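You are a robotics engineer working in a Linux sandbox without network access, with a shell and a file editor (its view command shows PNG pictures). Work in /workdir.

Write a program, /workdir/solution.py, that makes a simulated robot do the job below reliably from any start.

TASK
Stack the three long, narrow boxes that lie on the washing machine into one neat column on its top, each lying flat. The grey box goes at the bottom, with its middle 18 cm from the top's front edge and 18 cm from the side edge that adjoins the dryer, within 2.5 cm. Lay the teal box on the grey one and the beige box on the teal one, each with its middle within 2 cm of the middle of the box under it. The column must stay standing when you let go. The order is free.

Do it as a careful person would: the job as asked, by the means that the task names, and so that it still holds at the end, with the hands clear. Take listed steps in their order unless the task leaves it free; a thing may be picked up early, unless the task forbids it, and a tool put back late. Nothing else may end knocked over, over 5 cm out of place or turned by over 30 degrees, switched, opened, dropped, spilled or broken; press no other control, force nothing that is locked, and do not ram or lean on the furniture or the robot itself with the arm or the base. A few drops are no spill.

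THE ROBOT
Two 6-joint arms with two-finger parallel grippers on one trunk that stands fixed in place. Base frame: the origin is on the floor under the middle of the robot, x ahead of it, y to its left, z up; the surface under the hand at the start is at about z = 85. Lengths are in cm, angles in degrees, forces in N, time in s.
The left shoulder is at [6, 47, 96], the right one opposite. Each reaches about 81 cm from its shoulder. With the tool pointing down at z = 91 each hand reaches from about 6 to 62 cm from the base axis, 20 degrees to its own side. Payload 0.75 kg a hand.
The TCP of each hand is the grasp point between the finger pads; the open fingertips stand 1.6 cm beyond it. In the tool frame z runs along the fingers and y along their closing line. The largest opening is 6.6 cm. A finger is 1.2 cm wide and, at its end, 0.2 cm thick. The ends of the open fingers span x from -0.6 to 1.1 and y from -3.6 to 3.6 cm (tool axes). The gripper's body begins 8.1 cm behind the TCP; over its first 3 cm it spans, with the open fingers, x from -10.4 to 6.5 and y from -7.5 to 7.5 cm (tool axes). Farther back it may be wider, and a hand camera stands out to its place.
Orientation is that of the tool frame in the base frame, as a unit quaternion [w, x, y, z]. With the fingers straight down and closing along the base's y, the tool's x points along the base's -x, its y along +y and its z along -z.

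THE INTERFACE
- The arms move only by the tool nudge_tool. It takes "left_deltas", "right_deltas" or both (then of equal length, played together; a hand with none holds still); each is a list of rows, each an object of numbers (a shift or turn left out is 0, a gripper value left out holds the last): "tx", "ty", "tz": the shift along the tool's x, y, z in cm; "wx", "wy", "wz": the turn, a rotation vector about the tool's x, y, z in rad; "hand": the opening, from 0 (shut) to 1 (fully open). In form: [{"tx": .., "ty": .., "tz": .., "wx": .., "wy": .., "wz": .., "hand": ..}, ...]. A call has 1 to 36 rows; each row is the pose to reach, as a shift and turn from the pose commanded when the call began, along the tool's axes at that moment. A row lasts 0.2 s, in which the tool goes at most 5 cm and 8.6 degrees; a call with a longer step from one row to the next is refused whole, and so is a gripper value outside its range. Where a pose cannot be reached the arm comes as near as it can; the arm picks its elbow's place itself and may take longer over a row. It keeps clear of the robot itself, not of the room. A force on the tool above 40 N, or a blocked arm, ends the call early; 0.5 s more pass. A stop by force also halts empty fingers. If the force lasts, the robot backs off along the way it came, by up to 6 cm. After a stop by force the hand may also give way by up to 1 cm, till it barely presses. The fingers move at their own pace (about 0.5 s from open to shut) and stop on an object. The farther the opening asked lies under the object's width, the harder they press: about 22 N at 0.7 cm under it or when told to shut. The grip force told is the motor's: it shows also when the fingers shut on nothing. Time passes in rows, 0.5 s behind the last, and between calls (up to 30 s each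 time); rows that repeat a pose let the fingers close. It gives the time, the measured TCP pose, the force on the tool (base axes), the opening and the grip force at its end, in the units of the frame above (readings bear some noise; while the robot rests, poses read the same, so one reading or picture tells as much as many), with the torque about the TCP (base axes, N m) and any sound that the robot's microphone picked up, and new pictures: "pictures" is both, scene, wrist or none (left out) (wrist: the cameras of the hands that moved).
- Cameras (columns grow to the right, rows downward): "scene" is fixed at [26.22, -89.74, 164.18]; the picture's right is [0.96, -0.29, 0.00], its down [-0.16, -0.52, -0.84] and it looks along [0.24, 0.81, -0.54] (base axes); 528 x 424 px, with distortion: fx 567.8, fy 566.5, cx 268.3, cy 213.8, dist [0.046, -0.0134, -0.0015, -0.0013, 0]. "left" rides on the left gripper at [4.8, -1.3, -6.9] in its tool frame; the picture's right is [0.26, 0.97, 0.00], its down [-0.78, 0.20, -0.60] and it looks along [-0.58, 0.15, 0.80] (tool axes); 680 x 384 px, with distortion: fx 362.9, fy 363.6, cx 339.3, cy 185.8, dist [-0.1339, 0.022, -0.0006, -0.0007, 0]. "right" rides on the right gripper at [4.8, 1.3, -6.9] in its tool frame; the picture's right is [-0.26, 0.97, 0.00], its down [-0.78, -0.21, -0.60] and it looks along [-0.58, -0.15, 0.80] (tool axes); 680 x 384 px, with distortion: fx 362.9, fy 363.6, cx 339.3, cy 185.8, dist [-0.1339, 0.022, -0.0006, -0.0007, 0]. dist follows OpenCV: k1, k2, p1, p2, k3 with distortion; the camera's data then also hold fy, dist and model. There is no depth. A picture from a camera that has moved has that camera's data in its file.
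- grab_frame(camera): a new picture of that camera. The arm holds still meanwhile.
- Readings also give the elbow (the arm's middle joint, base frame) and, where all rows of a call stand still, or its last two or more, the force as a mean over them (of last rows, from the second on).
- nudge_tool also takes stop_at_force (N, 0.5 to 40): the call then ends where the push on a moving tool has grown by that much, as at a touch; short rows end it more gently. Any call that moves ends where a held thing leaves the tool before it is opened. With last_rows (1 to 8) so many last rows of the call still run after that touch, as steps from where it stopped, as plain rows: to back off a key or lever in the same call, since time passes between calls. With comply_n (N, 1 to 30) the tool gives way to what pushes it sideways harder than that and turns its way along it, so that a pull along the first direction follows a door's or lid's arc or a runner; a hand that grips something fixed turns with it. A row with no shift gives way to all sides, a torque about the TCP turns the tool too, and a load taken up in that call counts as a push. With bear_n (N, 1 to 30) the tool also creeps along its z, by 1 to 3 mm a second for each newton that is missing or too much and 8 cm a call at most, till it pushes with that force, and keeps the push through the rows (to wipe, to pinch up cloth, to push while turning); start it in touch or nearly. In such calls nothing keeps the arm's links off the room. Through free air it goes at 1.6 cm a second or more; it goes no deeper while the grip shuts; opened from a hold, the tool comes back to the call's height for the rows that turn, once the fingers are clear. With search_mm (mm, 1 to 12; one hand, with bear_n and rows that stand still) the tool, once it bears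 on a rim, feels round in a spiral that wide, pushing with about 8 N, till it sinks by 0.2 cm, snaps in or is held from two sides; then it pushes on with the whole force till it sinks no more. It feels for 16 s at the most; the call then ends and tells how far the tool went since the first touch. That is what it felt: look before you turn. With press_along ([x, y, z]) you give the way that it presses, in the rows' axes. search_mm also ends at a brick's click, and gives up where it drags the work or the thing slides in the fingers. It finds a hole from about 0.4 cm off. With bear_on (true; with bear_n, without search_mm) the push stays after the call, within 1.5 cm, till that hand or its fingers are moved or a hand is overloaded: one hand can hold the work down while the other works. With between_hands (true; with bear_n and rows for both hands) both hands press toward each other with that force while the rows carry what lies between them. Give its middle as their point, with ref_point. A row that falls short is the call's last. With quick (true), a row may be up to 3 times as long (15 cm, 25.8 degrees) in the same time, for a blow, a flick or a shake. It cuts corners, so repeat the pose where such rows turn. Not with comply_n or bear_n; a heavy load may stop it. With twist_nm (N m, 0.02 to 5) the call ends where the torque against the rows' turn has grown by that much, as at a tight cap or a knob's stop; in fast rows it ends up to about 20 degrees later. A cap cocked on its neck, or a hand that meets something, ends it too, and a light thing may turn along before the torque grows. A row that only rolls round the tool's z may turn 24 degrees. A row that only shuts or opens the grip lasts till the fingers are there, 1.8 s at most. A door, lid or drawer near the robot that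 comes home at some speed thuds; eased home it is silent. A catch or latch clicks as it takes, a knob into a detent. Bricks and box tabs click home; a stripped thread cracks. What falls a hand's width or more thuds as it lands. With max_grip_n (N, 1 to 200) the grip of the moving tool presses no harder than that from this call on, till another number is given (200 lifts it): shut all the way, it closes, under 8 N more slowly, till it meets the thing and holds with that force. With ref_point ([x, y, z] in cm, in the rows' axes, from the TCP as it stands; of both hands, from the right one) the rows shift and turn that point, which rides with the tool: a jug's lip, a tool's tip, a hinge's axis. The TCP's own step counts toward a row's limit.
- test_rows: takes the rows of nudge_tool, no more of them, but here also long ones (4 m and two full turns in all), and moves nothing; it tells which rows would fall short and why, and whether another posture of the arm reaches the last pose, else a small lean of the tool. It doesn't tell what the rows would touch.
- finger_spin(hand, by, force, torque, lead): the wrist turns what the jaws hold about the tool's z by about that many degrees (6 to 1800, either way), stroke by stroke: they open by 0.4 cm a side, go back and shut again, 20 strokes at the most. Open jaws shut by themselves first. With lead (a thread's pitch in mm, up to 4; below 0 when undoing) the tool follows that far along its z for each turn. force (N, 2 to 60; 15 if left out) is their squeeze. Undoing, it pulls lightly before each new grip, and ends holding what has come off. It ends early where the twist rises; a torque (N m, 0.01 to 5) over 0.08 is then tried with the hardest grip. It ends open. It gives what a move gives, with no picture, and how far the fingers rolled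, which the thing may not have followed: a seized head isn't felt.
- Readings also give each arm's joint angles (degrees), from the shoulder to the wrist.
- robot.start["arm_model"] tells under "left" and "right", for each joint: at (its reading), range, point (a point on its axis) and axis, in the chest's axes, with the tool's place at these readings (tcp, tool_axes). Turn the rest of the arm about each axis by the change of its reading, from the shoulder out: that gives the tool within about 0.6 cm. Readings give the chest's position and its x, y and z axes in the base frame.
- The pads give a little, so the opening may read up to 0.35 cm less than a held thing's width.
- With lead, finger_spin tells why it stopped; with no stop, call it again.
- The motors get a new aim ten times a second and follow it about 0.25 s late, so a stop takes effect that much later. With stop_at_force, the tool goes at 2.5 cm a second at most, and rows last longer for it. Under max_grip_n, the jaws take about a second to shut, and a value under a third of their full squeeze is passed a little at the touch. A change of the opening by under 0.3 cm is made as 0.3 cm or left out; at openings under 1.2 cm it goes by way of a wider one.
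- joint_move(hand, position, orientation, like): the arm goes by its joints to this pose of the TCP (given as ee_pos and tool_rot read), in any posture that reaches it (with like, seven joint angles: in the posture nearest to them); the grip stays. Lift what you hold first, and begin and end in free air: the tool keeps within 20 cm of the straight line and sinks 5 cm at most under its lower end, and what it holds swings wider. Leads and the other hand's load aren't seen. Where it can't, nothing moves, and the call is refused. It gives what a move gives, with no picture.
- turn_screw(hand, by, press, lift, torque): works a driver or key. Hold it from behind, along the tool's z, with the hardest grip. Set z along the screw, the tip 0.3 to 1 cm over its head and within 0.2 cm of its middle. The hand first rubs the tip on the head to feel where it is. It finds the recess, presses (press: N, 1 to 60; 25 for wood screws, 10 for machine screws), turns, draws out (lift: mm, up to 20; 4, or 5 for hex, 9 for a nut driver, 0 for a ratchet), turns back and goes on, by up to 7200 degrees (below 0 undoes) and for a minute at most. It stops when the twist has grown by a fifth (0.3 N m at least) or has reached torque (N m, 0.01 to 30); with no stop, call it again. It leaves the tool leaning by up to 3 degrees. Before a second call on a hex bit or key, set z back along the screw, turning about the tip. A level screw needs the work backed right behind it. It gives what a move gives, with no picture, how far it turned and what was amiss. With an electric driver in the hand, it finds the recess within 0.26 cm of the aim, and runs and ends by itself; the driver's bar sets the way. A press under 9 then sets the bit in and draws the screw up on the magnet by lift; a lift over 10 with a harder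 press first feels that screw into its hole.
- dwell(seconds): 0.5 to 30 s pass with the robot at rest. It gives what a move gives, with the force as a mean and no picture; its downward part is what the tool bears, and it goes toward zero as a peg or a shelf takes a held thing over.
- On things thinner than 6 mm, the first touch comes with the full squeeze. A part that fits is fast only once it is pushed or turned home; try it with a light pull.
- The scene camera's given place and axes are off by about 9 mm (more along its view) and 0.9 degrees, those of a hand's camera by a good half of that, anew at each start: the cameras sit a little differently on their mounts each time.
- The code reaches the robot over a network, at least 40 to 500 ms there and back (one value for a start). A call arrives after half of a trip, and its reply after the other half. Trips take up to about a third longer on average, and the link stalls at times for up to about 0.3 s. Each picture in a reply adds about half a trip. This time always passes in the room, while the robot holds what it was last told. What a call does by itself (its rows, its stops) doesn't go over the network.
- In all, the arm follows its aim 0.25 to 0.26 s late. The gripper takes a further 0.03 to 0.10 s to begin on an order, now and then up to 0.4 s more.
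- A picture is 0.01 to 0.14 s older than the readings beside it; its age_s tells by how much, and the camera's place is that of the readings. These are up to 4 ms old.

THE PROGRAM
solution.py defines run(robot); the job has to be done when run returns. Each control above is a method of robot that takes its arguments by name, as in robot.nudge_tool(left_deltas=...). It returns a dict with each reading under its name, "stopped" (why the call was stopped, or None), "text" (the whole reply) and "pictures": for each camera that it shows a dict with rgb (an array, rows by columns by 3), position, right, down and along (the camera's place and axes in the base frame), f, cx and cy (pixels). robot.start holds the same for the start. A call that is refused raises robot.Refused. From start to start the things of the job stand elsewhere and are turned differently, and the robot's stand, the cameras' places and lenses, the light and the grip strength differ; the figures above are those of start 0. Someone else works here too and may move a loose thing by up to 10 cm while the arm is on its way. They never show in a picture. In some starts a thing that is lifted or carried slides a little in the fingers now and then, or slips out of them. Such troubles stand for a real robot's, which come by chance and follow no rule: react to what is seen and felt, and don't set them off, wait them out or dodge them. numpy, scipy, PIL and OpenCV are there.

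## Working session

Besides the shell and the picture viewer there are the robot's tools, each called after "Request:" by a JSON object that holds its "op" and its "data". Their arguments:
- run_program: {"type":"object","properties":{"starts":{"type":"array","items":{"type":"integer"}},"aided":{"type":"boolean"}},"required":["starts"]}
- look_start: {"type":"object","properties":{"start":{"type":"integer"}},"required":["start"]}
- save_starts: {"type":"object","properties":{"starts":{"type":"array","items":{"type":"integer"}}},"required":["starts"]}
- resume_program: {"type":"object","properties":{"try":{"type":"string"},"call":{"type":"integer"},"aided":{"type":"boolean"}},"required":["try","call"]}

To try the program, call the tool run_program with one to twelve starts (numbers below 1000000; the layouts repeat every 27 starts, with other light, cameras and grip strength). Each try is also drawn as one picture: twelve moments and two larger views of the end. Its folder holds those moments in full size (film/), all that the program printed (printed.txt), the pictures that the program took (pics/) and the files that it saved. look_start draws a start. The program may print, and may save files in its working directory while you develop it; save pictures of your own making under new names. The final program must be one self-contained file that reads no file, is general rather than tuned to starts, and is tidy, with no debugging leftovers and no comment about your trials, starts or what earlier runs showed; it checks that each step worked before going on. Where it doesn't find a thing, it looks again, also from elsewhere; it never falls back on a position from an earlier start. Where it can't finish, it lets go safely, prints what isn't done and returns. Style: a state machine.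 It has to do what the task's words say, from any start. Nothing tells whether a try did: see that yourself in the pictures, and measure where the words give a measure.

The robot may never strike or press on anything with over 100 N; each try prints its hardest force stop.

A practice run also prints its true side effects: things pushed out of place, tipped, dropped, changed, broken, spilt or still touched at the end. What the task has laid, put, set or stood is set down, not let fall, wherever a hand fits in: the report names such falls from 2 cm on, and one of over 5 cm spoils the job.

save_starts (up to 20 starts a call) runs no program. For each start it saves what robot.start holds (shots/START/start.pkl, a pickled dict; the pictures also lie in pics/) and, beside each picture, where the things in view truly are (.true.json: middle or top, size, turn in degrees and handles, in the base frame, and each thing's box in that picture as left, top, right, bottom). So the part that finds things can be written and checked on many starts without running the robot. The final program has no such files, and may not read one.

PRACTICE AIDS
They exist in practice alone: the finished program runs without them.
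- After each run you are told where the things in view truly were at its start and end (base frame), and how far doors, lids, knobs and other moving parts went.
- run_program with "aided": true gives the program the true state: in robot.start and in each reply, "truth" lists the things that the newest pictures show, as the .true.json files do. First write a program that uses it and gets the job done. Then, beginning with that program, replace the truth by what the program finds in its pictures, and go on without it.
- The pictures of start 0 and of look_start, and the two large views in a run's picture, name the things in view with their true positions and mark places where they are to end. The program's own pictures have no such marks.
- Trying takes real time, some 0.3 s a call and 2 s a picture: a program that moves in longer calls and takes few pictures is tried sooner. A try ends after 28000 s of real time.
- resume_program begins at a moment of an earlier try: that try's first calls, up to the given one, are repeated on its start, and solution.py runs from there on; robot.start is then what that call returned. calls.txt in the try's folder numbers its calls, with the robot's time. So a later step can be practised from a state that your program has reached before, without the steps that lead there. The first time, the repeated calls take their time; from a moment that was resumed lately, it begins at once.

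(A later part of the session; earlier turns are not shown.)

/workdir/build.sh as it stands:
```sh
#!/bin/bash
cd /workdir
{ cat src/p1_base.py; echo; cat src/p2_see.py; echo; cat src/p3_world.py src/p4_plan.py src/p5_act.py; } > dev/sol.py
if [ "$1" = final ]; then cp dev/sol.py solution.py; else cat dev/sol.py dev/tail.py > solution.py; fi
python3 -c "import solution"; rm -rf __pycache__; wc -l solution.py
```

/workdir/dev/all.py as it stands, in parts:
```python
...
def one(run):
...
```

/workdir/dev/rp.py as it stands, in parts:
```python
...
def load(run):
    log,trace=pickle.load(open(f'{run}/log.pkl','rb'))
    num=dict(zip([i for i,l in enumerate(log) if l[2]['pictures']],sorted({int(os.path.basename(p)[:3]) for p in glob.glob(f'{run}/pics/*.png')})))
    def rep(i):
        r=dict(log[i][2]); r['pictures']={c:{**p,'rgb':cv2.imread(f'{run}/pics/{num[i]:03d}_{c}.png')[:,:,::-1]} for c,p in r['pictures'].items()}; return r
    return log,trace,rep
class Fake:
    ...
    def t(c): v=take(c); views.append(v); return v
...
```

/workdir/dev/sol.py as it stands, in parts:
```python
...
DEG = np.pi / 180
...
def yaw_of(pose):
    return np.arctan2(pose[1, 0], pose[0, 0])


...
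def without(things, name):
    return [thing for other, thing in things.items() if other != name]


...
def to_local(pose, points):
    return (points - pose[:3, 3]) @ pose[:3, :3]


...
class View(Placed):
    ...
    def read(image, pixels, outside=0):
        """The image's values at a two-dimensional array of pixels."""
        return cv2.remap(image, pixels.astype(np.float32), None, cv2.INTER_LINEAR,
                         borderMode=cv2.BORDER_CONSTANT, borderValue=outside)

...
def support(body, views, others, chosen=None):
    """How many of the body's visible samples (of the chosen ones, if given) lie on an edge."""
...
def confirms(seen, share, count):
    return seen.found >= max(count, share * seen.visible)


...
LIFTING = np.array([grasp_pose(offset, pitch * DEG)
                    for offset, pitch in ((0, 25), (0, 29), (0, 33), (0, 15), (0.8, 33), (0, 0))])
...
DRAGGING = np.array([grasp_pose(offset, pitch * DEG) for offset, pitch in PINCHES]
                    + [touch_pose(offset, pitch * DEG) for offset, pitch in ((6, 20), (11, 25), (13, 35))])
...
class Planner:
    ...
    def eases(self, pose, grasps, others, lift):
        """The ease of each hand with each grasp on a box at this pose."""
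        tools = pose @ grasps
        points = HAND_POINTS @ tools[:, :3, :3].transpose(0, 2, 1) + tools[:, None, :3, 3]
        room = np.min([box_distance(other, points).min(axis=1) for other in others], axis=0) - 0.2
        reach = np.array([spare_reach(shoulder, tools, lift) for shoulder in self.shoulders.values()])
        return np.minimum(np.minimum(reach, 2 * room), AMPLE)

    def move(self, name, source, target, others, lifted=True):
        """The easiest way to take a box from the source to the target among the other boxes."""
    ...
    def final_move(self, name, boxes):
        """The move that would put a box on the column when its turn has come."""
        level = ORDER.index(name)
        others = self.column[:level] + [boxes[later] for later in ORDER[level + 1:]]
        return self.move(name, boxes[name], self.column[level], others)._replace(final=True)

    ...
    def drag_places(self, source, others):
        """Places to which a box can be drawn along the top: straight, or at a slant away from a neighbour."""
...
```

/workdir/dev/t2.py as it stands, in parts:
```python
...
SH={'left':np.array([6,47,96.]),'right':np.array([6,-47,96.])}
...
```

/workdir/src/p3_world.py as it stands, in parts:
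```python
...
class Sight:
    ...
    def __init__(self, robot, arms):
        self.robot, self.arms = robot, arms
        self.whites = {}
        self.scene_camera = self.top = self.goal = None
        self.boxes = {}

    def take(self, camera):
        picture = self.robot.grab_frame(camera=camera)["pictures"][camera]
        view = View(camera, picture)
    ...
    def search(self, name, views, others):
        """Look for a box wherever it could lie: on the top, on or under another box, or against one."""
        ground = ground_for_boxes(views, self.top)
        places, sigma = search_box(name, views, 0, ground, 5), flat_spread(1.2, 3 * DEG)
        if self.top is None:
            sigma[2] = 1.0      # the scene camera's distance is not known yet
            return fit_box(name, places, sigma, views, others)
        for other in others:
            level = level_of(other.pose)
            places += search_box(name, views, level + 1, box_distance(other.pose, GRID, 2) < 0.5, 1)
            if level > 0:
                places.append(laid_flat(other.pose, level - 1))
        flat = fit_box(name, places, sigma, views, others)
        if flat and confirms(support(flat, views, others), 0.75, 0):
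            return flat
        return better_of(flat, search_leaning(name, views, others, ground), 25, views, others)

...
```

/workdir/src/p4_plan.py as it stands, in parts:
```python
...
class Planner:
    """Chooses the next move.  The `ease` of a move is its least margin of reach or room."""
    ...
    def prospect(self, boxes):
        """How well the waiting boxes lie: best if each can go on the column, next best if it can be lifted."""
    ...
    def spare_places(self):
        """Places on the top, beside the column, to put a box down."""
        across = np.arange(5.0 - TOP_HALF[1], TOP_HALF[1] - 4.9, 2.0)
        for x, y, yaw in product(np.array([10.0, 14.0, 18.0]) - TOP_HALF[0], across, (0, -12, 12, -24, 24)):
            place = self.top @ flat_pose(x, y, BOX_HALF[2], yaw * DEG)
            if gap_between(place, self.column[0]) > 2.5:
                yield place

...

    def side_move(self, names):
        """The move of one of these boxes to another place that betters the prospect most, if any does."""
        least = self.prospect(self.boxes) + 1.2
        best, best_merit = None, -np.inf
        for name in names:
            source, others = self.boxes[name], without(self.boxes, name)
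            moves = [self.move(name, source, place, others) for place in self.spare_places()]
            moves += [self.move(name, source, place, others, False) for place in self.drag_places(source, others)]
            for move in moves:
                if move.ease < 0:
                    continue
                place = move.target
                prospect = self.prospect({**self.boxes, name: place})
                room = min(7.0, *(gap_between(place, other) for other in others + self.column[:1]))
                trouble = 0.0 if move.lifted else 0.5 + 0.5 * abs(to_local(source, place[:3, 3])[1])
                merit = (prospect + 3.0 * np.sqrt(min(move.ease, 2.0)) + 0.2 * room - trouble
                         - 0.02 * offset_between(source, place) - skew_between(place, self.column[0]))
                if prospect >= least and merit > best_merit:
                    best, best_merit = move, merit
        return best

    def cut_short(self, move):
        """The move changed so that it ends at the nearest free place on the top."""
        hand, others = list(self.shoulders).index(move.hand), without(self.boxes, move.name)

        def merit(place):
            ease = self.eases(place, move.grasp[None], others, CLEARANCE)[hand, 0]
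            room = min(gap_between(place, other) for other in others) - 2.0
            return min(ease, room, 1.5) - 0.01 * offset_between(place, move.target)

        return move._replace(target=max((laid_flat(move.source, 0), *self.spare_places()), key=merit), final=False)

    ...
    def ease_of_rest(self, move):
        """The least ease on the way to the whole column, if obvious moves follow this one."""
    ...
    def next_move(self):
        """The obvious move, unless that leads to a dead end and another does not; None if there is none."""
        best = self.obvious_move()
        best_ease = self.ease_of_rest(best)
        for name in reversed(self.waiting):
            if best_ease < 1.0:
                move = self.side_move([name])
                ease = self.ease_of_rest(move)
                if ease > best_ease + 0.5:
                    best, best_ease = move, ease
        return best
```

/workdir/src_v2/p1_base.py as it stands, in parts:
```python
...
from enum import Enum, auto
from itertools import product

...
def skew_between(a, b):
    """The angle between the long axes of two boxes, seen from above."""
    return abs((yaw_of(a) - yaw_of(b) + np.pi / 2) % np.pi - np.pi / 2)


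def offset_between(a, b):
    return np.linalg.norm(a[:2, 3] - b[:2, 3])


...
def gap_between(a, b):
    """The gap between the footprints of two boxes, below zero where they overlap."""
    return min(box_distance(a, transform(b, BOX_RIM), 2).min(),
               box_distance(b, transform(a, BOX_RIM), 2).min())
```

```bash
cd /workdir && cat src/p5_act.py; cat dev/tail.py dev/hook.py dev/all.py; ls; ls dev
```

```text
# --------------------------------------------------------------------------- arms

HAND_SPHERES = np.array([[0, 0, -14, 5.0], [0, 4.5, -9, 4.5], [0, -4.5, -9, 4.5], [-5, 0, -11, 3.0],
                         [-8.5, 0, -10.5, 4.0], [5.5, 0, -7.5, 2.5], [0, 4.5, -4, 2.8], [0, -4.5, -4, 2.8],
                         [0, 3.3, 0, 1.9], [0, -3.3, 0, 1.9]])
ROW_KEYS = ("tx", "ty", "tz", "wx", "wy", "wz")
MAX_ROWS = 36


class Arm:
    """One arm: its readings, its commanded pose and what the pictures tell of its errors."""

    def __init__(self, robot, hand):
        self.robot, self.hand = robot, hand
        self.shoulder = np.add(robot.start["chest position"], robot.start["arm_model"][hand]["point"][1])
        self.note(robot.start)
        self.command = self.read
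        self.mount = self.given_mount = np.linalg.inv(self.read) @ camera_pose(robot.start["pictures"][hand])
        self.mount_support = 0.55
        self.shift, self.twist = np.zeros(3), np.eye(3)
        self.doubt = spread(0.6, 2.2 * DEG)

    def note(self, reply):
        w, x, y, z = reply[f"{self.hand}_tool_rot"]
        self.read = frame(Rotation.from_quat([x, y, z, w]).as_matrix(), reply[f"{self.hand}_ee_pos"])
        self.elbow = np.array(reply[f"{self.hand}_elbow"])
        self.opening = reply[f"{self.hand}_opening"]

    @property
    def tool(self):
        """Where the tool really is."""
        return frame(self.read[:3, :3] @ self.twist, self.read[:3, 3] + self.shift)

    def as_read(self, tool):
        """What the readings will be when the tool really is at this pose."""
        return frame(tool[:3, :3] @ self.twist.T, tool[:3, 3] - self.shift)

    @property
    def true_shoulder(self):
        """The point around which the arm's real reach lies, with the hand slanted for work."""
        return self.shoulder + wrist_of(LIFTING[0]) - wrist_of(self.as_read(LIFTING[0]))

    @property
    def trail(self):
        """How far the hand stays above its command."""
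        return self.read[2, 3] - self.command[2, 3]

    @property
    def holds_box(self):
        return abs(self.opening - 2 * BOX_HALF[1]) < 0.7

    @property
    def is_open(self):
        return self.opening > FULL_OPENING - 0.4

    def find_mount(self, view):
        """Find the camera's place on the hand from the fingers in its picture, unless it is well known."""
        fingers = Body("fingers", finger_samples(self.opening), np.eye(4), FIXED)
        view.pose = self.mount
        for _ in range(3):
            if self.mount_support > 0.9:
                break
            view.expect(view.pose, spread(0.45, 0.2 * DEG))
            align(view, [view], [fingers], [], (16, 12, 10, 8, 6, 4, 3, 2), 400)
            refine([view], [view], [fingers], [])
            share = support(fingers, [view], []).found / len(fingers.samples)
            if share > self.mount_support:
                self.mount, self.mount_support = view.pose, share

    def place_view(self, view):
        """Tell a new view of this hand where its camera should be and what the fingers hide."""
        self.read = view.pose @ np.linalg.inv(self.given_mount)
        self.find_mount(view)
        view.expect(self.tool @ self.mount, self.doubt)
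        view.block_fingers(self.tool, self.opening)

    def learn(self, camera):
        """Take the error of the readings from the true pose of the hand's camera."""
        tool = camera @ np.linalg.inv(self.mount)
        self.shift, self.twist = tool[:3, 3] - self.read[:3, 3], self.read[:3, :3].T @ tool[:3, :3]
        self.doubt = spread(0.4, DEG)

    def spheres(self):
        """Rows of (x, y, z, radius) that cover the arm."""
        links = np.r_[np.linspace(self.shoulder, self.elbow, 8), np.linspace(self.elbow, wrist_of(self.read), 8)]
        return np.r_[np.c_[links, np.full(len(links), 5.5)],
                     np.c_[transform(self.tool, HAND_SPHERES[:, :3]), HAND_SPHERES[:, 3]]]

    def follow(self, poses, rest=2, **grip):
        """Go through the poses and come to rest; tells whether the arm did so unhindered."""
        poses = poses + poses[-1:] * rest
        for first in range(0, len(poses), MAX_ROWS):
            part = poses[first:first + MAX_ROWS]
            steps = [displacement(np.eye(4), np.linalg.inv(self.command) @ pose) for pose in part]
            rows = [dict(zip(ROW_KEYS, step.tolist()), **grip) for step in steps]
            try:
                reply = self.robot.nudge_tool(**{f"{self.hand}_deltas": rows}, max_grip_n=GRIP_FORCE)
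            except self.robot.Refused as refusal:
                print(f"The {self.hand} arm refused a move: {refusal}")
                return False
            self.note(reply)
            if reply["stopped"] or any("out of reach" in key for key in reply):
                self.command = self.read
                return False
            self.command = part[-1]
        return True

    def travel(self, end, height):
        """Go up to the height, across and down to the pose; tells whether the hand got there."""
        return any(self.follow(route(self.shoulder, self.command, end, height)) for _ in range(2))

    def steer(self, goal, height):
        """Bring the readings to so far over the goal, allowing for how they now differ from the command."""
        lacking = displacement(self.read, raised(self.shoulder, goal, height))
        end = within_reach(self.shoulder, displaced(self.command, lacking))
        self.follow(through([self.command, end], 1.2), rest=1)

    def rise(self, height, rest=1):
        end = within_reach(self.shoulder, shifted(self.command, height * UP))
        self.follow(through([self.command, end], 0.6), rest)

    def touch_down(self, expected):
        """Sink till the hand is held up, at about the expected height; gives how far the command went on."""
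        free, opening = min(self.trail, DRAG), self.opening
        for _ in range(30):
            if self.trail > free + 0.6 or self.tool[2, 3] < TOP_Z + 2.0 or self.opening < opening - 0.7:
                break
            self.rise(-0.7)
            if self.read[2, 3] > expected + 0.4:
                free = min(self.trail, DRAG)
        return max(self.trail - free, 0.0)

    def grip(self):
        self.follow([self.command], rest=5, hand=0.0)

    def let_go(self):
        self.follow([self.command], rest=3, hand=1.0)


# --------------------------------------------------------------------------- the job

def viewpoint(x, y, z, pitch, yaw):
    return frame(turn(yaw * DEG * UP) @ turn([0.0, -pitch * DEG, 0.0]) @ FINGERS_DOWN, (x, y, z))


VIEWPOINTS = ({"left": viewpoint(16, 21, 120, 22, -36), "right": viewpoint(14, -25, 118, 8, 50)},
              {"left": viewpoint(26, 36, 120, 8, -40), "right": viewpoint(22, -10, 120, 14, 20)},
              {"left": viewpoint(24, 14, 118, 4, -10), "right": viewpoint(28, -36, 118, 4, 62)})
MAX_MOVES = 24
MAX_CARRIES = 5         # within one move


class State(Enum):
    SURVEY = auto()
    PLAN = auto()
    APPROACH = auto()
    SLIDE = auto()
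    GRASP = auto()
    CARRY = auto()
    AIM = auto()
    LOWER = auto()
    RELEASE = auto()
    GIVE_UP = auto()
    END = auto()


class Job:
    """The state machine: each state does its step, checks it and names the next state."""

    def __init__(self, robot):
        self.arms = {hand: Arm(robot, hand) for hand in ("left", "right")}
        self.sight = Sight(robot, self.arms)
        self.steps = {State.SURVEY: self.survey, State.PLAN: self.plan, State.APPROACH: self.approach, State.SLIDE: self.slide,
                      State.GRASP: self.grasp, State.CARRY: self.carry, State.AIM: self.aim,
                      State.LOWER: self.lower, State.RELEASE: self.release, State.GIVE_UP: self.give_up}
        self.built = self.moves = self.carries = 0
        self.looks = 0          # from over a box, since the last one that agreed with the survey
        self.placings = dict.fromkeys(ORDER, 0)
        self.move = self.arm = None
        self.hold = None        # the held box's pose in the frame of the tool's readings
        self.goal = None        # the readings at which that box lies on its target

    def run(self):
        state = State.SURVEY
        while state is not State.END:
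            state = self.steps[state]()

    # ---- helpers

    def safe_height(self):
        """The height of the TCP at which an empty hand clears every box."""
        highest = max((pose[2, 3] for pose in self.sight.boxes.values()), default=level_z(len(ORDER)))
        return highest + BOX_HALF[2] + 9.0

    def park(self, poses, busy=None):
        """Bring the hands, but for a busy one, to their poses; tells whether they got there."""
        return all([arm.travel(poses[hand], self.safe_height()) for hand, arm in self.arms.items()
                    if arm is not busy and np.linalg.norm(displacement(arm.command, poses[hand])) > 1.0])

    def place_for(self, level):
        return shifted(self.sight.boxes[ORDER[level - 1]], BOX_HEIGHT * UP) if level else self.sight.goal

    def count_built(self):
        """How many boxes are in place.  One that is easy to move again must be well within its tolerance."""
        for level, name in enumerate(ORDER):
            pose, place = self.sight.boxes[name], self.place_for(level)
            settled = self.placings[name] >= 3 or self.sight.is_covered(name)
            if (not is_flat(pose) or level_of(pose) != level
                    or offset_between(pose, place) > TOLERANCE[level] - (0.3 if settled else 0.9)
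                    or level and skew_between(pose, place) > (8 if settled else 4) * DEG):
                return level
        return len(ORDER)

    def planner(self):
        shoulders = {hand: arm.true_shoulder for hand, arm in self.arms.items()}
        return Planner(shoulders, self.sight.top, self.sight.goal, dict(self.sight.boxes), self.built)

    def goal_for_hold(self):
        """The readings that put the held box on its target, as level as the arm's reach allows."""
        planned = self.arm.as_read(self.move.target @ self.move.grasp)
        for share in (1.0, 0.5, 0.0):
            rotation = between(planned, self.move.target @ np.linalg.inv(self.hold), share)[:3, :3]
            goal = frame(rotation, self.move.target[:3, 3] - rotation @ self.hold[:3, 3])
            if spare_reach(self.arm.shoulder, goal) >= 0:
                break
        return goal

    # ---- states

    def survey(self):
        """Draw the hands back and look at everything, from further viewpoints if need be."""
        for poses in VIEWPOINTS * 2:
            if self.park(poses) and self.sight.observe():
                return State.PLAN
        print("The machine's top or one of the boxes is not to be seen.")
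        return State.GIVE_UP

    def plan(self):
        self.built = self.count_built()
        if self.built == len(ORDER):
            print("The column stands:", ", ".join(
                f"{name} {offset_between(self.sight.boxes[name], self.place_for(level)):.1f} cm off"
                for level, name in enumerate(ORDER)))
            return State.END
        self.moves += 1
        if self.moves > MAX_MOVES:
            print("Too many moves have not led to the column.")
            return State.GIVE_UP
        self.move = self.planner().next_move()
        if self.move is None:
            print("No arm can bring the next box.")
            return State.GIVE_UP
        self.arm, self.carries = self.arms[self.move.hand], 0
        return State.APPROACH

    def approach(self):
        """Hover over the box and look again: it, or another one, may have been moved meanwhile."""
        arm, move, planned = self.arm, self.move, dict(self.sight.boxes)
        hover = raised(arm.shoulder, arm.as_read(move.source @ move.grasp), finger_depth(move.grasp) + 3.0)
        if not (self.park(VIEWPOINTS[0], arm) and arm.travel(hover, self.safe_height() + 2.0)
                and self.sight.observe([move.name])):
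            return State.SURVEY
        self.looks += 1
        if not all(is_near(pose, self.sight.boxes[name], self.looks * 1.0, self.looks * 4 * DEG)
                   for name, pose in planned.items()):
            print("A box is no longer where it was.")
            return State.SURVEY
        self.looks = 0
        return State.GRASP if finger_depth(move.grasp) > 0 else State.SLIDE

    def slide(self):
        """Draw a box that the fingers cannot get around toward the robot, with their tips pressed on it."""
        arm, move = self.arm, self.move
        start = arm.as_read(self.sight.boxes[move.name] @ move.grasp)
        arm.follow([arm.command], hand=0.4)
        for height in (1.0, 0.0):
            arm.steer(start, height)
        arm.touch_down(start[2, 3] - 0.5)
        way = (move.target - move.source)[:3, 3]
        arm.follow(through([arm.command, shifted(arm.command, way)], 1.0))
        arm.rise(DRAG_LIFT + arm.trail)
        self.sight.boxes[move.name] = move.target
        return State.RELEASE

    def grasp(self):
        """Lower the fingers around the box in steps, stopping if they meet something, and shut them."""
        arm, move, pose = self.arm, self.move, self.sight.boxes[self.move.name]
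        goal, depth = arm.as_read(pose @ move.grasp), finger_depth(move.grasp)
        for height in (depth + 1.2, depth + 0.1, depth - 1.3, 0.0, 0.0, 0.0):
            if arm.trail > DRAG + 0.7 or arm.read[2, 3] < goal[2, 3] + 0.4:
                break
            arm.steer(goal, height)
        along, across, height = to_local(pose, arm.tool[:3, 3]) - move.grasp[:3, 3]
        if abs(along) > 1.2 or abs(across) > 0.9 or height > 0.8:
            print(f"The fingers did not get around the {move.name} box.")
            return State.SURVEY
        arm.grip()
        if not arm.holds_box:
            print(f"The {move.name} box is not in the grip.")
            return State.RELEASE
        self.hold = np.linalg.inv(arm.read) @ arm.tool @ np.linalg.inv(move.grasp)
        return State.CARRY

    def carry(self):
        """Lift the box to just over its target, or draw it there along the top."""
        arm, move = self.arm, self.move
        self.goal = self.goal_for_hold()
        self.carries += 1
        if move.lifted:
            end = raised(arm.shoulder, self.goal, CLEARANCE)
            path = carry_route(arm.shoulder, arm.command, end, self.hold, without(self.sight.boxes, move.name))
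        else:
            path = route(arm.shoulder, arm.command, shifted(self.goal, 0.5 * UP), self.goal[2, 3] + DRAG_LIFT)
        arrived = arm.follow(path)
        if not arm.holds_box:
            print(f"The {move.name} box has slipped out of the fingers.")
            return State.RELEASE
        if arrived:
            return State.AIM if move.lifted else State.LOWER
        if self.carries < MAX_CARRIES:
            return State.CARRY
        print(f"The {move.name} box does not get to its target; it is set down where it is.")
        self.goal = shifted(arm.read, -1.0 * UP)
        return State.LOWER

    def aim(self):
        """See how the box sits in the fingers now, and whether the other boxes have stayed."""
        arm, move, carried_for = self.arm, self.move, self.goal
        held, moved = self.sight.watch_held(move.name, arm.read @ self.hold, move.hand)
        self.hold = np.linalg.inv(arm.read) @ held
        if moved:
            print(f"A box is no longer where it was; the {move.name} one is set aside.")
            self.move = self.planner().cut_short(move)
        self.goal = self.goal_for_hold()
        over_target = is_near(shifted(self.goal, (carried_for - self.goal)[2, 3] * UP), carried_for, 1.6, 6 * DEG)
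        return State.LOWER if not moved and (over_target or self.carries >= MAX_CARRIES) else State.CARRY

    def lower(self):
        """Ease the box down till what lies under it takes its weight."""
        arm, move = self.arm, self.move
        for height in (1.4, 0.3) if move.lifted else ():
            arm.steer(self.goal, height)
        arm.rise(min(arm.touch_down(self.goal[2, 3]), 1.5), rest=0)
        self.placings[move.name] += move.final
        pose = arm.read @ self.hold
        self.sight.boxes[move.name] = laid_flat(pose, level_of(pose))
        return State.RELEASE

    def release(self):
        for _ in range(3):
            self.arm.let_go()
            if self.arm.is_open:
                return State.SURVEY
        print(f"The {self.arm.hand} hand does not open.")
        return State.GIVE_UP

    def give_up(self):
        self.park(VIEWPOINTS[0], self.arm if self.arm and self.arm.holds_box else None)
        print("Not done. Not known to be in place:", ", ".join(ORDER[self.built:]))
        return State.END


def run(robot):
    Job(robot).run()


# ---- development only
import pickle, time, traceback
_N = {'foil box': 'grey', 'cling wrap box': 'teal', 'baking paper box': 'beige'}
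class _Rec:
    def __init__(s, robot):
        s.r = robot; s.start = robot.start; s.Refused = robot.Refused; s.log = []; s.truth = {}; s.keep('start', {}, robot.start)
    def keep(s, name, kw, rep):
        for t in rep.get('truth') or []: s.truth[_N.get(t['name'], t['name'])] = t
        slim = {k: v for k, v in rep.items() if k != 'pictures'}
        slim['pictures'] = {c: {k: v for k, v in p.items() if k != 'rgb'} for c, p in rep.get('pictures', {}).items()}
        s.log.append((name, kw, slim))
        if rep.get('stopped') or any('reach' in k for k in rep): print('   !!', len(s.log) - 1, rep.get('stopped'), [k for k in rep if 'reach' in k])
    def __getattr__(s, name):
        def call(**kw):
            rep = getattr(s.r, name)(**kw); s.keep(name, kw, rep); return rep
        return call
def run(robot):
    rec = _Rec(robot); job = Job(rec); trace = []; out = open('trace.txt', 'w')
    def wrap(state, step):
        def f():
            t = time.process_time(); nxt = step(); txt = ''
            if state in (State.SURVEY, State.APPROACH):
                for n, p in job.sight.boxes.items():
                    txt += ' %s(%.1f,%.1f,L%d,%.0f)' % (n[0], *p[:2, 3], level_of(p), yaw_of(p) / DEG)
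                    if n in rec.truth: txt += 'e[%.1f,%.1f]' % tuple(p[:2, 3] - rec.truth[n]['centre'][:2])
            if state is State.PLAN and nxt is State.APPROACH:
                m = job.move; txt = '%s %s %s-> (%.1f,%.1f,L%d,%.0f) p%.0f o%.1f e%.1f' % (m.hand, m.name, '' if m.lifted else 'drag', *m.target[:2, 3], level_of(m.target), yaw_of(m.target) / DEG, np.degrees(np.arcsin(m.grasp[0, 2])), -m.grasp[0, 3], m.ease)
                print(len(rec.log) - 1, txt)
            if state is State.AIM:
                p = job.arm.read @ job.hold; d = displacement(job.move.grasp, np.linalg.inv(p) @ job.arm.tool); txt = 'held %s rot %s slid %s %s' % (p[:3, 3].round(1), (displacement(np.eye(4), p)[3:] / DEG).round(1), d[:3].round(1), (d[3:] / DEG).round(1))
                if job.move.name in rec.truth: t_ = rec.truth[job.move.name]; txt += ' true %s y%s t%s' % (t_['centre'], t_['yaw'], t_['tilt'])
            print(len(rec.log) - 1, state.name, '->', nxt.name, '%.1fs' % (time.process_time() - t), txt, file=out, flush=True)
            trace.append(dict(call=len(rec.log) - 1, state=state.name, boxes=dict(job.sight.boxes), top=job.sight.top, scene=job.sight.scene_camera, whites=dict(job.sight.whites), hold=job.hold, goal=job.goal, place=job.sight.goal, move=job.move and tuple(job.move), truth=dict(rec.truth),
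                              arms={h: {k: v for k, v in vars(a).items() if k != 'robot'} for h, a in job.arms.items()}))
            return nxt
        return f
    job.steps = {k: wrap(k, v) for k, v in job.steps.items()}
    try: job.run()
    finally: pickle.dump((rec.log, trace), open('log.pkl', 'wb'))

# ---- experiment: faults put in on purpose
_plan, _lower = Job.plan, Job.lower
def _scenario(job):
    t = [t for t in job.sight.robot.log[3][2]['truth'] + job.sight.robot.log[4][2]['truth'] + job.sight.robot.log[5][2]['truth'] if t['name'] == 'foil box'][0]
    return SCEN[tuple(round(v) for v in t['centre'][:2])]
def _exp(self):
    nxt = _plan(self)
    if not hasattr(self, 'faults'): self.faults = dict(_scenario(self))
    self.drop = False
    if nxt is State.APPROACH and self.move.final and self.move.name in self.faults:
        f = self.faults.pop(self.move.name); print('   FAULT', self.move.name, f)
        if f == 'swap':
            P = self.planner(); self.move = P.move('beige', P.boxes['beige'], self.move.target, without(P.boxes, 'beige')); self.arm = self.arms[self.move.hand]
        else:
            self.move = self.move._replace(target=self.move.target @ flat_pose(f[0], f[1], 0, f[2] * DEG))
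    return nxt
Job.plan = _exp
from rp import *
from multiprocessing import Pool
def one(run):
    F=Fake(run); out=[]; st={t['call']:t for t in F.trace}; views=spy(F.sight); shares=[]
    for call in F.looks:
        t=min((t for t in F.trace if t['call']>=call),key=lambda t:t['call'])
        if t['state'] not in('SURVEY','APPROACH'): continue
        if out:   # carry own calibration on, take only the believed boxes from the log
            prev=[u for u in F.trace if u['call']<call][-1]
            if prev['state']=='RELEASE':
                n=prev['move'][1]; F.sight.boxes[n]=shifted(prev['boxes'][n],delta)
            F.seek(call)
        else: restore(F,call)
        t0=time.process_time(); views.clear()
        ok=F.sight.observe(ORDER if t['state']=='SURVEY' else [t['move'][1]]); tb=true_boxes(F,call)
        delta=np.median([F.sight.boxes[n][:3,3]-t['boxes'][n][:3,3] for n in ORDER],axis=0)*[1,1,0] if len(F.sight.boxes)==3 and len(t['boxes'])==3 else np.zeros(3)
        e={n:np.r_[p[:3,3]-tb[n][0],(yaw_of(p)/DEG-tb[n][1]+90)%180-90] for n,p in F.sight.boxes.items() if n in tb}
        out.append((call,t['state'][0],ok,e,time.process_time()-t0))
        B=bodies_of(F.sight)
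        for v in views:
            f,n=view_support(v,B); shares.append((round(f/max(n,1),2),call,v.name[0]))
    E=np.array([v for o in out for v in o[3].values()]); m=np.median(E,axis=0) if len(E) else np.zeros(4)
    bad=[(c,s,ok,{n:(v-m).round(1).tolist() for n,v in e.items() if (np.abs(v-m)>[.6,.5,.5,2]).any()}) for c,s,ok,e,_ in out]
    return f"{os.path.basename(run)} n{len(out)} med {m.round(1)} t{np.mean([o[4] for o in out]):.1f} {[b for b in bad if not b[2] or b[3]]} sh{np.median([s[0] for s in shares]):.2f} {[(float(a),b,c) for a,b,c in sorted(shares)[:2]]}"
if __name__=='__main__':
    runs=[r for a in sys.argv[1:] for r in sorted(glob.glob(f'../runs/{a}*'))]
    with Pool(2) as P:
        for r in P.imap(one,runs): print(r,flush=True)
build.sh
dev
m_right0.png
m_scene0.png
m_scene1.png
mosaic.py
pics
runs
shots
solution.py
src
src_v1
src_v2
start0
summ.py
z.png
aim.py
aim2.py
all.py
cams.pkl
dr.py
e1.py
e2.py
e3.py
explib.py
f1.py
fing.pkl
fing.py
fit0.py
geo.py
hook.py
jl.py
ld.py
lg.py
mk.py
mt.py
ob.py
ob1.py
obs.pkl
rp.py
s1.py
sh.py
show.py
sol.py
st.py
t1.py
t2.py
t3.py
t4.py
t5.py
t6.py
t7.py
t8.py
tail.py
zm.py
```

```bash
cd /workdir && cp -r src src_v3 && python3 - <<'E'
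import re
p='src/p3_world.py'; s=open(p).read()
s=s.replace("""        self.boxes = {}

    def take""","""        self.boxes = {}
        self.fallen = set()     # boxes that slipped, and so may not lie flat

    def take""")
s=s.replace("""        if flat and confirms(support(flat, views, others), 0.75, 0):
            return flat
""","""        if name not in self.fallen or flat and confirms(support(flat, views, others), 0.75, 0):
            return flat
""")
open(p,'w').write(s)
p='src/p5_act.py'; s=open(p).read()
s=s.replace("""            print(f"The {move.name} box has slipped out of the fingers.")
""","""            print(f"The {move.name} box has slipped out of the fingers.")
            self.sight.fallen.add(move.name)
""")
s=s.replace("""        self.placings[move.name] += move.final
""","""        self.placings[move.name] += move.final
        self.sight.fallen.discard(move.name)
""")
open(p,'w').write(s)
E
./build.sh; cat dev/rp.py; cat dev/t3.py; cat runs/014_start24/trace.txt | tail -12; grep -h -B1 -A1 "slipped" runs/0{08,09,10,11,12,13}*/printed.txt | head -60
```

```text
1413 solution.py
import sys,time,pickle,glob,os,re
from sol import *
from geo import NAMES, corner_of, load_start
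from show import tile
def load(run):
    log,trace=pickle.load(open(f'{run}/log.pkl','rb'))
    num=dict(zip([i for i,l in enumerate(log) if l[2]['pictures']],sorted({int(os.path.basename(p)[:3]) for p in glob.glob(f'{run}/pics/*.png')})))
    def rep(i):
        r=dict(log[i][2]); r['pictures']={c:{**p,'rgb':cv2.imread(f'{run}/pics/{num[i]:03d}_{c}.png')[:,:,::-1]} for c,p in r['pictures'].items()}; return r
    return log,trace,rep
class Fake:
    def __init__(s,run):
        s.run=run; s.log,s.trace,s.rep=load(run); s.start=s.rep(0); s.no=int(re.search(r'start(\d+)',run).group(1)); s.th=load_start(s.no%27)[1]
        s.arms={h:Arm(s,h) for h in ['left','right']}; s.sight=Sight(s,s.arms)
        s.looks=[i for i,(n,kw,r) in enumerate(s.log) if n=='grab_frame' and kw['camera']=='scene']
    def seek(s,i):
        s.i=i
        for h,a in s.arms.items():
            j=max(k for k in range(i) if s.log[k][0]=='start' or h+'_deltas' in s.log[k][1]); a.note(s.log[j][2])
    def grab_frame(s,camera):
        for j in range(s.i,len(s.log)):
            if s.log[j][0]=='grab_frame' and s.log[j][1]['camera']==camera: return s.rep(j)
    def truth(s):
        b={NAMES[n]:flat_pose(*s.th[n]['centre'],0) for n in NAMES}; return flat_pose(*(corner_of(s.th)+[27.5,30]),85,0),b
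def draw(v,bodies,k=1,mask=True):
    im=np.ascontiguousarray(np.clip(v.rgb,0,255).astype(np.uint8)[:,:,::-1])
    if mask: im[v.blocked>0]=im[v.blocked>0]//2+np.array([60,0,0],np.uint8)
    im=cv2.resize(im,None,fx=k,fy=k,interpolation=cv2.INTER_CUBIC)
    for b in bodies:
        e=v.edges(b,bodies,2)
        for p,f,o in zip(v.project(e.points),e.found,e.offsets): cv2.circle(im,tuple(np.round((p+.5)*k*8).astype(int).tolist()),12,(0,255,0) if f and abs(o)<1.5 else (0,0,255),-1,cv2.LINE_AA,3)
    return im
def spy(S):
    views=[]; take=S.take
    def t(c): v=take(c); views.append(v); return v
    S.take=t; return views
def bodies_of(S): return [Body(n,BOX_SAMPLES,p,FIXED) for n,p in S.boxes.items()]+([] if S.top is None else [Body('top',TOP_SAMPLES,S.top,FIXED)])
import copy, sol
def restore(F, call):
    """state of Sight and arms as at the last traced state that ended before this call"""
    prev=[t for t in F.trace if t['call']<call]
    if prev:
        t=prev[-1]; S=F.sight; S.boxes=dict(t['boxes']); S.top=t['top']; S.scene_camera=t['scene']; S.whites=dict(t['whites'])
        for h,a in F.arms.items():
            vars(a).update(t['arms'][h])
            if t['arms'][h].get('mount_found'): a.mount_support=1.0
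    F.seek(call)
def true_boxes(F, call):
    out={}
    for j in range(call, min(call+3,len(F.log))):
        if F.log[j][0]!='grab_frame': break
        for t in F.log[j][2].get('truth') or []:
            if t['name'] in NAMES: out[NAMES[t['name']]]=(np.array(t['centre']),t['yaw'],t['tilt'])
    return out
from t2 import *
from multiprocessing import Pool
MIN=float(sys.argv[1]); REPS=int(sys.argv[2])
def one(arg):
    rep,s=arg; rng=np.random.default_rng(rep*100+s); top,boxes=layout(s)
    while True:
        name=ORDER[rng.integers(3)]; a=rng.uniform(0,7); r=rng.uniform(3,10)
        p=displaced(boxes[name],np.r_[r*np.cos(a),r*np.sin(a),0,0,0,rng.normal()*8*DEG*(rep%2)])
        inside=(np.abs(to_local(top,transform(p,BOX_RIM)))[:,:2]<TOP_HALF[:2]+1).all()
        if inside and all(gap_between(p,boxes[o])>MIN for o in ORDER if o!=name): break
    boxes[name]=p; sh={h:v+rng.normal(size=3)*0.8 for h,v in SH.items()}; ok,out=sim(top,boxes,rng,sh)
    return s,ok,goal_on(top)[:2,3].round(0),brief(boxes),[round(float(gap_between(*[boxes[n] for n in p])),1) for p in (ORDER[:2],ORDER[1:],ORDER[::2])],out
with Pool(2) as P: R=P.map(one,list(product(range(REPS),range(27))))
for r in R:
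    if not r[1] or len(r[-1])>7: print(*r[:-1],'\n    ',' '.join(r[-1]))
print(sum(not r[1] for r in R),len(R),np.bincount([len(r[-1]) for r in R]))
66 RELEASE -> SURVEY 0.0s 
70 SURVEY -> PLAN 0.8s  b(45.5,20.6,L0,-0)e[0.4,0.1] t(41.1,-3.2,L0,1)e[0.3,-0.0] g(45.3,7.8,L0,-1)e[0.4,0.0]
70 PLAN -> APPROACH 0.0s left teal -> (45.3,11.0,L1,-1) p33 o0.8 e2.5
74 APPROACH -> GRASP 0.8s  b(45.5,20.6,L0,-0)e[0.4,0.1] t(41.1,-3.3,L0,1)e[0.3,-0.1] g(45.3,7.8,L0,-1)e[0.4,0.0]
79 GRASP -> CARRY 0.0s 
80 CARRY -> AIM 0.0s 
82 AIM -> LOWER 0.3s held [44.8 11.2 94. ] rot [ 0.9 -0.5 -0.6] slid [ 0.1 -0.1  0.4] [ 0.5  0.8 -0.5] true [44.5, 11.2, 93.9] y-1.0 t1
87 LOWER -> RELEASE 0.0s 
88 RELEASE -> SURVEY 0.0s 
92 SURVEY -> PLAN 4.7s  b(45.5,20.5,L0,-0)e[0.4,-0.0] t(45.6,13.9,L0,-4)e[0.4,-0.1] g(45.4,7.7,L0,-1)e[0.3,0.0]
92 PLAN -> GIVE_UP 0.3s 
92 GIVE_UP -> END 0.0s 
   !! 64 stopped in row 7 (left hand): the held thing left the tool; the commanded pose is now the measured one []
The grey box slipped out of the fingers.
69 left grey -> (44.3,2.9,L0,0) p25 o-0.0 e3.0
--
   !! 123 stopped in row 6 (left hand): the held thing left the tool; the commanded pose is now the measured one []
The beige box slipped out of the fingers.
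128 left beige -> (44.6,2.8,L2,-0) p29 o-0.0 e3.0
--
   !! 80 stopped in row 8 (left hand): the held thing left the tool; the commanded pose is now the measured one []
The beige box slipped out of the fingers.
85 left beige -> (51.5,7.0,L2,-2) p29 o-0.0 e3.0
--
   !! 15 stopped in row 6 (left hand): the held thing left the tool; the commanded pose is now the measured one []
The grey box has slipped out of the fingers.
20 left grey -> (44.6,-2.4,L0,-12) p33 o-0.0 e3.0
--
   !! 15 stopped in row 8 (right hand): the held thing left the tool; the commanded pose is now the measured one []
The teal box has slipped out of the fingers.
20 right teal -> (36.4,-8.1,L0,-13) p25 o-0.0 e3.0
--
   !! 40 stopped in row 7 (left hand): the held thing left the tool; the commanded pose is now the measured one []
The grey box has slipped out of the fingers.
45 left grey -> (44.9,7.6,L0,-0) p33 o-0.0 e2.2
--
   !! 107 stopped in row 8 (left hand): the held thing left the tool; the commanded pose is now the measured one []
The beige box has slipped out of the fingers.
112 left beige -> (45.3,7.1,L2,-1) p29 o-0.0 e3.0
--
   !! 18 stopped in row 8 (right hand): the held thing left the tool; the commanded pose is now the measured one []
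The teal box has slipped out of the fingers.
23 left grey -> (45.0,7.7,L0,-0) p25 o-0.0 e3.0
--
   !! 15 stopped in row 7 (right hand): the held thing left the tool; the commanded pose is now the measured one []
The teal box has slipped out of the fingers.
20 right teal -> (36.9,-3.3,L0,-0) p25 o-0.0 e3.0
```

```bash
cd /workdir && python3 - <<'E'
p='src/p4_plan.py'; s=open(p).read()
s=s.replace('''    def side_move(self, names):
        """The move of one of these boxes to another place that betters the prospect most, if any does."""
        least = self.prospect(self.boxes) + 1.2
''','''    def side_move(self, names, gain=1.2):
        """The best move of one of these boxes to another place that betters the prospect by the gain."""
        least = self.prospect(self.boxes) + gain
''')
s=s.replace('''        for name in reversed(self.waiting):
            if best_ease < 1.0:
                move = self.side_move([name])
                ease = self.ease_of_rest(move)
                if ease > best_ease + 0.5:
                    best, best_ease = move, ease
        return best
''','''        for (gain, enough), name in product(((1.2, 1.0), (-2.0, -1.5)), reversed(self.waiting)):
            if best_ease < enough:
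                move = self.side_move([name], gain)
                ease = self.ease_of_rest(move)
                if ease > best_ease + 0.5:
                    best, best_ease = move, ease
        return best
''')
open(p,'w').write(s)
E
./build.sh; cd dev; cat t2.py; cat > t9.py <<'E'
from t2 import *
import rp
log,trace,rep=rp.load('../runs/014_start24'); t=trace[-1]
sh=SH
boxes=dict(t['boxes'])
P=Planner(sh,t['top'],t['place'],boxes,1)
built=1
for k in range(6):
    t0=time.time(); m=P.next_move()
    if m is None: print('none'); break
    print(m.hand,m.name,m.lifted,m.target[:3,3].round(1),round(yaw_of(m.target)/DEG),round(m.ease,1),m.final,round(time.time()-t0,1))
    boxes[m.name]=m.target; built+=m.final
    if built==3: break
    P=Planner(sh,t['top'],t['place'],boxes,built)
E
OMP_NUM_THREADS=1 python3 t9.py
```

```text
1413 solution.py
import sys,time
from sol import *
from geo import NAMES, corner_of, load_start
SH={'left':np.array([6,47,96.]),'right':np.array([6,-47,96.])}
def goal_on(top): return top@frame(origin=(-9.5,-12,2.5))
def layout(s):
    d,th=load_start(s); c=corner_of(th)
    return flat_pose(*(c+[27.5,30]),85,0),{NAMES[n]:flat_pose(*th[n]['centre'],th[n]['yaw']*DEG) for n in NAMES}
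def built_of(top,boxes):
    for level,name in enumerate(ORDER):
        place=shifted(boxes[ORDER[level-1]],5*UP) if level else goal_on(top); p=boxes[name]
        if level_of(p)!=level or offset_between(p,place)>TOLERANCE[level]-0.5 or level and skew_between(p,place)>5*DEG: return level
    return 3
def sim(top,boxes,rng=None,sh=SH):
    boxes=dict(boxes); out=[]
    while (built:=built_of(top,boxes))<3 and len(out)<14:
        P=Planner(sh,top,goal_on(top),boxes,built); m=P.next_move()
        if m is None: out.append('STUCK'); return False,out
        pitch=np.degrees(np.arcsin(m.grasp[0,2]))
        out.append(f"{m.hand[0]}:{m.name[0]}{'' if m.lifted else '~' if finger_depth(m.grasp)>0 else '*'}{'' if m.final else '>(%.0f,%.0f)'%tuple(m.target[:2,3])}{'y%.0f'%(yaw_of(m.target)/DEG) if not m.final or built==0 else ''}[p{pitch:.0f} o{-m.grasp[0,3]:.0f} e{m.ease:.1f}]")
        boxes[m.name]=m.target if rng is None else displaced(m.target,rng.normal(size=6)*flat_spread(0.35,1*DEG))
    return built==3,out
def brief(boxes): return [(*[int(round(v)) for v in boxes[n][:2,3]],level_of(boxes[n]),int(yaw_of(boxes[n])/DEG)) for n in ORDER]
if __name__=='__main__':
    for s in range(27):
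        top,boxes=layout(s); t=time.time(); ok,out=sim(top,boxes)
        print(s,ok,len(out),min(float(o.split('e')[-1][:-1]) for o in out),end=' | ')
none
```

```bash
cd /workdir/dev && cat >> t9.py <<'E'
print(t['top'][:3,3], t['place'][:3,3])
print([round(P.final_move(n,boxes).ease,2) for n in P.waiting], P.prospect(boxes))
for n in P.waiting:
    src,oth=boxes[n],without(boxes,n)
    print(n,'lift',P.eases(src,LIFTING,oth,3.5).max(axis=1).round(1),'drag',P.eases(src,DRAGGING,oth,3.5).round(1).tolist())
    for pl in P.drag_places(src,oth): m=P.move(n,src,pl,oth,False); print('  ',to_local(src,pl[:3,3]).round(0),round(m.ease,1),round(P.prospect({**boxes,n:pl}),1))
E
OMP_NUM_THREADS=1 python3 t9.py
```

```text
none
[54.55902006 19.85069713 84.99999945] [45.00939727  7.89014929 87.49999944]
[np.float64(-2.2), np.float64(3.0)] 9.139351173195188
teal lift [-2.2 -9. ] drag [[-2.9, -3.4, -3.4, -3.0, -3.0, -3.1, -2.4, -3.3, -2.9, 0.6, 0.6, 0.8], [-7.9, -7.1, -6.1, -5.6, -4.9, -4.5, -8.8, -15.4, -8.0, -9.9, -7.9, -6.5]]
   [-4. -0.  0.] -0.6 8.9
   [-6.  0.  0.] -0.6 8.5
   [-8. -0.  0.] -0.6 8.5
beige lift [ -1.8 -14.2] drag [[-2.9, -3.4, -3.4, -1.6, -1.6, -1.7, -2.5, -0.7, -2.1, 0.6, 0.6, 0.8], [-12.9, -11.9, -10.8, -10.2, -9.3, -8.9, -13.9, -20.9, -12.9, -14.9, -12.6, -11.0]]
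   [-4.  0.  0.] -0.6 9.1
   [-4.  4.  0.] 0.6 9.1
   [-6. -0.  0.] -0.6 9.1
   [-6.  4.  0.] 0.6 9.1
   [-8.  0.  0.] -0.6 9.1
   [-8.  4.  0.] 0.6 9.1
```

```bash
cd /workdir && cp src_v3/p4_plan.py src/p4_plan.py && python3 - <<'E'
p='src/p4_plan.py'; s=open(p).read()
old=s[s.index('    def side_move(self, names):'):s.index('    def cut_short')]
new='''    def moves_aside(self, name):
        """The moves within reach that take a box to another place on the top."""
        source, others = self.boxes[name], without(self.boxes, name)
        moves = [self.move(name, source, place, others) for place in self.spare_places()]
        moves += [self.move(name, source, place, others, False) for place in self.drag_places(source, others)]
        return [move for move in moves if move.ease >= 0]

    def room_at(self, name, place):
        """The gap that a box at this place leaves to the others and to the column, as far as it matters."""
        return min(7.0, *(gap_between(place, other) for other in without(self.boxes, name) + self.column[:1]))

    def side_move(self, names):
        """The move of one of these boxes to another place that betters the prospect most, if any does."""
        least = self.prospect(self.boxes) + 1.2
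        best, best_merit = None, -np.inf
        for move in chain.from_iterable(map(self.moves_aside, names)):
            name, source, place = move.name, move.source, move.target
            prospect = self.prospect({**self.boxes, name: place})
            trouble = 0.0 if move.lifted else 0.5 + 0.5 * abs(to_local(source, place[:3, 3])[1])
            merit = (prospect + 3.0 * np.sqrt(min(move.ease, 2.0)) + 0.2 * self.room_at(name, place) - trouble
                     - 0.02 * offset_between(source, place) - skew_between(place, self.column[0]))
            if prospect >= least and merit > best_merit:
                best, best_merit = move, merit
        return best

    def loosening_move(self):
        """A move that parts crowded boxes, if there is one."""
        moves = [move for name in self.waiting for move in self.moves_aside(name)
                 if self.room_at(name, move.target) > self.room_at(name, move.source) + 1.0]
        return max(moves, key=lambda move: self.room_at(move.name, move.target) + move.ease, default=None)

'''
s=s.replace(old,new)
s=s.replace('''                    best, best_ease = move, ease
        return best
''','''                    best, best_ease = move, ease
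        return best or self.loosening_move()
''')
open(p,'w').write(s)
p='src/p1_base.py'; s=open(p).read()
s=s.replace('from itertools import product','from itertools import chain, product')
open(p,'w').write(s)
E
./build.sh; cd dev; head -14 t9.py > t9b.py; mv t9b.py t9.py; export OMP_NUM_THREADS=1; python3 t9.py; python3 t2.py; echo; timeout 550 python3 all.py 013 014
```

```text
1423 solution.py
left beige False [39.5 24.5 87.5] 0 0.6 False 0.5
left beige True [37.1 28.9 87.5] 0 3.0 False 0.8
left teal False [41.9 18.2 87.5] -4 1.6 False 0.3
left teal True [45.4  7.7 92.5] -1 3.0 True 0.0
left beige True [45.4  7.7 97.5] -1 3.0 True 0.0
0 True 5 2.2 | 1 True 3 1.6 | 2 True 4 3.0 | 3 True 5 2.7 | 4 True 5 3.0 | 5 True 4 2.5 | 6 True 4 3.0 | 7 True 5 2.7 | 8 True 3 1.6 | 9 True 5 3.0 | 10 True 4 1.6 | 11 True 6 2.3 | 12 True 5 2.4 | 13 True 3 1.6 | 14 True 4 2.4 | 15 True 5 1.8 | 16 True 5 2.2 | 17 True 4 2.3 | 18 True 4 1.6 | 19 True 3 2.0 | 20 True 4 3.0 | 21 True 5 1.7 | 22 True 5 2.4 | 23 True 5 2.2 | 24 True 5 3.0 | 25 True 5 2.7 | 26 True 6 2.3 | 
013_start21 n9 med [ 0.3 -0.5  0.   0.1] t2.1 [(23, 'A', True, {'teal': [-2.6, -0.4, 0.0, -0.4]})] sh0.90 [(0.84, 59, 'l'), (0.85, 43, 'l')]
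013_start22 n9 med [ 0.5 -0.2  0.  -0.5] t1.9 [] sh0.89 [(0.84, 23, 'l'), (0.86, 23, 's')]
014_start2 n13 med [0.4 0.1 0.  0. ] t2.0 [] sh0.88 [(0.75, 117, 's'), (0.78, 99, 's')]
014_start23 n17 med [ 0.3  0.3  0.  -1. ] t1.6 [] sh0.91 [(0.8, 142, 's'), (0.82, 146, 's')]
014_start24 n9 med [ 0.4  0.   0.  -0.3] t1.4 [] sh0.91 [(0.78, 68, 's'), (0.79, 46, 's')]
014_start25 n13 med [ 0.3 -0.3  0.  -0.5] t1.2 [] sh0.93 [(0.75, 74, 's'), (0.76, 47, 's')]
014_start26 n20 med [-0.1 -0.1  0.   0.1] t3.6 [(137, 'S', True, {'beige': [2.4, -4.4, -5.0, -0.0]})] sh0.83 [(0.51, 86, 'l'), (0.52, 58, 'l')]
```

```bash
cd /workdir/dev && cat ob1.py; grep -n "" ../runs/013_start21/trace.txt | head -14; tail -8 ../runs/014_start26/trace.txt; OMP_NUM_THREADS=1 python3 ob1.py 013_start21:23
```

```text
from rp import *
ims=[]
for arg in sys.argv[1:]:
    run,call=arg.split(':'); call=int(call)
    F=Fake('../runs/'+run); (restore(F,call) if F.trace and isinstance(F.trace[0],dict) and 'call' in F.trace[0] else F.seek(F.looks[call])); views=spy(F.sight); last=[]
    old=sol.refine
    def ref(m,v,b,o,*a):
        old(m,v,b,o,*a)
        if len(v)==3 and len(b)>1: last[:]=b
    sol.refine=ref
    print(arg,F.sight.observe(),[(b.name,b.pose[:3,3].round(1).tolist(),tuple(support(b,views,last))) for b in last],[tuple(support(b,views,last,e)) for b in last if b.name=='top' for e in TOP_EDGES]); sol.refine=old
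    ims+=[draw(v,last) for v in views]
tile(ims,3,'../z.png',0.9)
1:5 SURVEY -> PLAN 3.3s  b(49.3,16.6,L0,0)e[0.2,-0.5] t(54.6,-4.1,L0,0)e[0.3,-0.6] g(52.6,34.5,L0,0)e[0.2,-0.4]
2:5 PLAN -> APPROACH 0.0s left grey drag-> (44.6,38.5,L0,0) p20 o6.0 e3.0
3:9 APPROACH -> SLIDE 1.6s  b(49.4,16.7,L0,-0)e[0.3,-0.4] t(54.6,-4.0,L0,0)e[0.3,-0.5] g(52.6,34.4,L0,-0)e[0.2,-0.5]
4:16 SLIDE -> RELEASE 0.0s 
5:17 RELEASE -> SURVEY 0.0s 
6:21 SURVEY -> PLAN 1.3s  b(49.4,16.6,L0,0)e[0.3,-0.5] t(54.6,-4.1,L0,-0)e[0.3,-0.6] g(44.6,38.4,L0,0)e[0.2,-0.4]
7:21 PLAN -> APPROACH 0.0s right teal drag-> (44.6,-4.1,L0,-0) p25 o11.0 e3.0
8:25 APPROACH -> SURVEY 1.8s  b(49.4,16.6,L0,0)e[0.3,-0.5] t(60.3,-2.7,L0,-0)e[-2.4,-0.9] g(44.6,38.3,L0,0)e[0.2,-0.5]
9:29 SURVEY -> PLAN 1.3s  b(49.3,16.6,L0,0)e[0.2,-0.5] t(63.0,-2.4,L0,0)e[0.3,-0.6] g(44.6,38.4,L0,0)e[0.2,-0.4]
10:29 PLAN -> APPROACH 0.0s left beige drag-> (43.3,12.6,L0,0) p20 o6.0 e3.0
11:33 APPROACH -> SLIDE 1.3s  b(49.4,16.6,L0,-0)e[0.3,-0.5] t(62.9,-2.3,L0,0)e[0.2,-0.5] g(44.6,38.4,L0,0)e[0.2,-0.4]
12:40 SLIDE -> RELEASE 0.0s 
13:41 RELEASE -> SURVEY 0.0s 
14:45 SURVEY -> PLAN 1.2s  b(43.7,13.1,L0,0)e[0.3,-0.5] t(63.0,-2.4,L0,0)e[0.3,-0.6] g(44.6,38.4,L0,0)e[0.2,-0.4]
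125 GRASP -> CARRY 0.0s 
126 CARRY -> AIM 0.0s 
128 AIM -> LOWER 0.3s held [43.6  7.5 95.3] rot [ 0.3 -1.4 -0.3] slid [ 0.1 -0.1 -0. ] [-0.3  1.7 -0. ] true [43.6, 7.5, 95.3] y0.0 t1
134 LOWER -> RELEASE 0.0s 
135 RELEASE -> SURVEY 0.0s 
139 SURVEY -> PLAN 7.6s  b(46.9,2.5,L0,0)e[2.5,-4.9] t(44.6,-1.1,L0,0)e[0.0,-0.0] g(40.9,0.7,L1,-0)e[-3.7,-7.0]
139 PLAN -> GIVE_UP 0.5s 
139 GIVE_UP -> END 0.0s 
013_start21:23 True [('beige', [49.4, 16.6, 87.5], (133, 172)), ('teal', [60.3, -2.7, 87.5], (203, 235)), ('grey', [44.6, 38.3, 87.5], (140, 150)), ('top', [54.3, 19.4, 85.0], (226, 234))] [(63, 66), (61, 61), (48, 53), (54, 54)]
```

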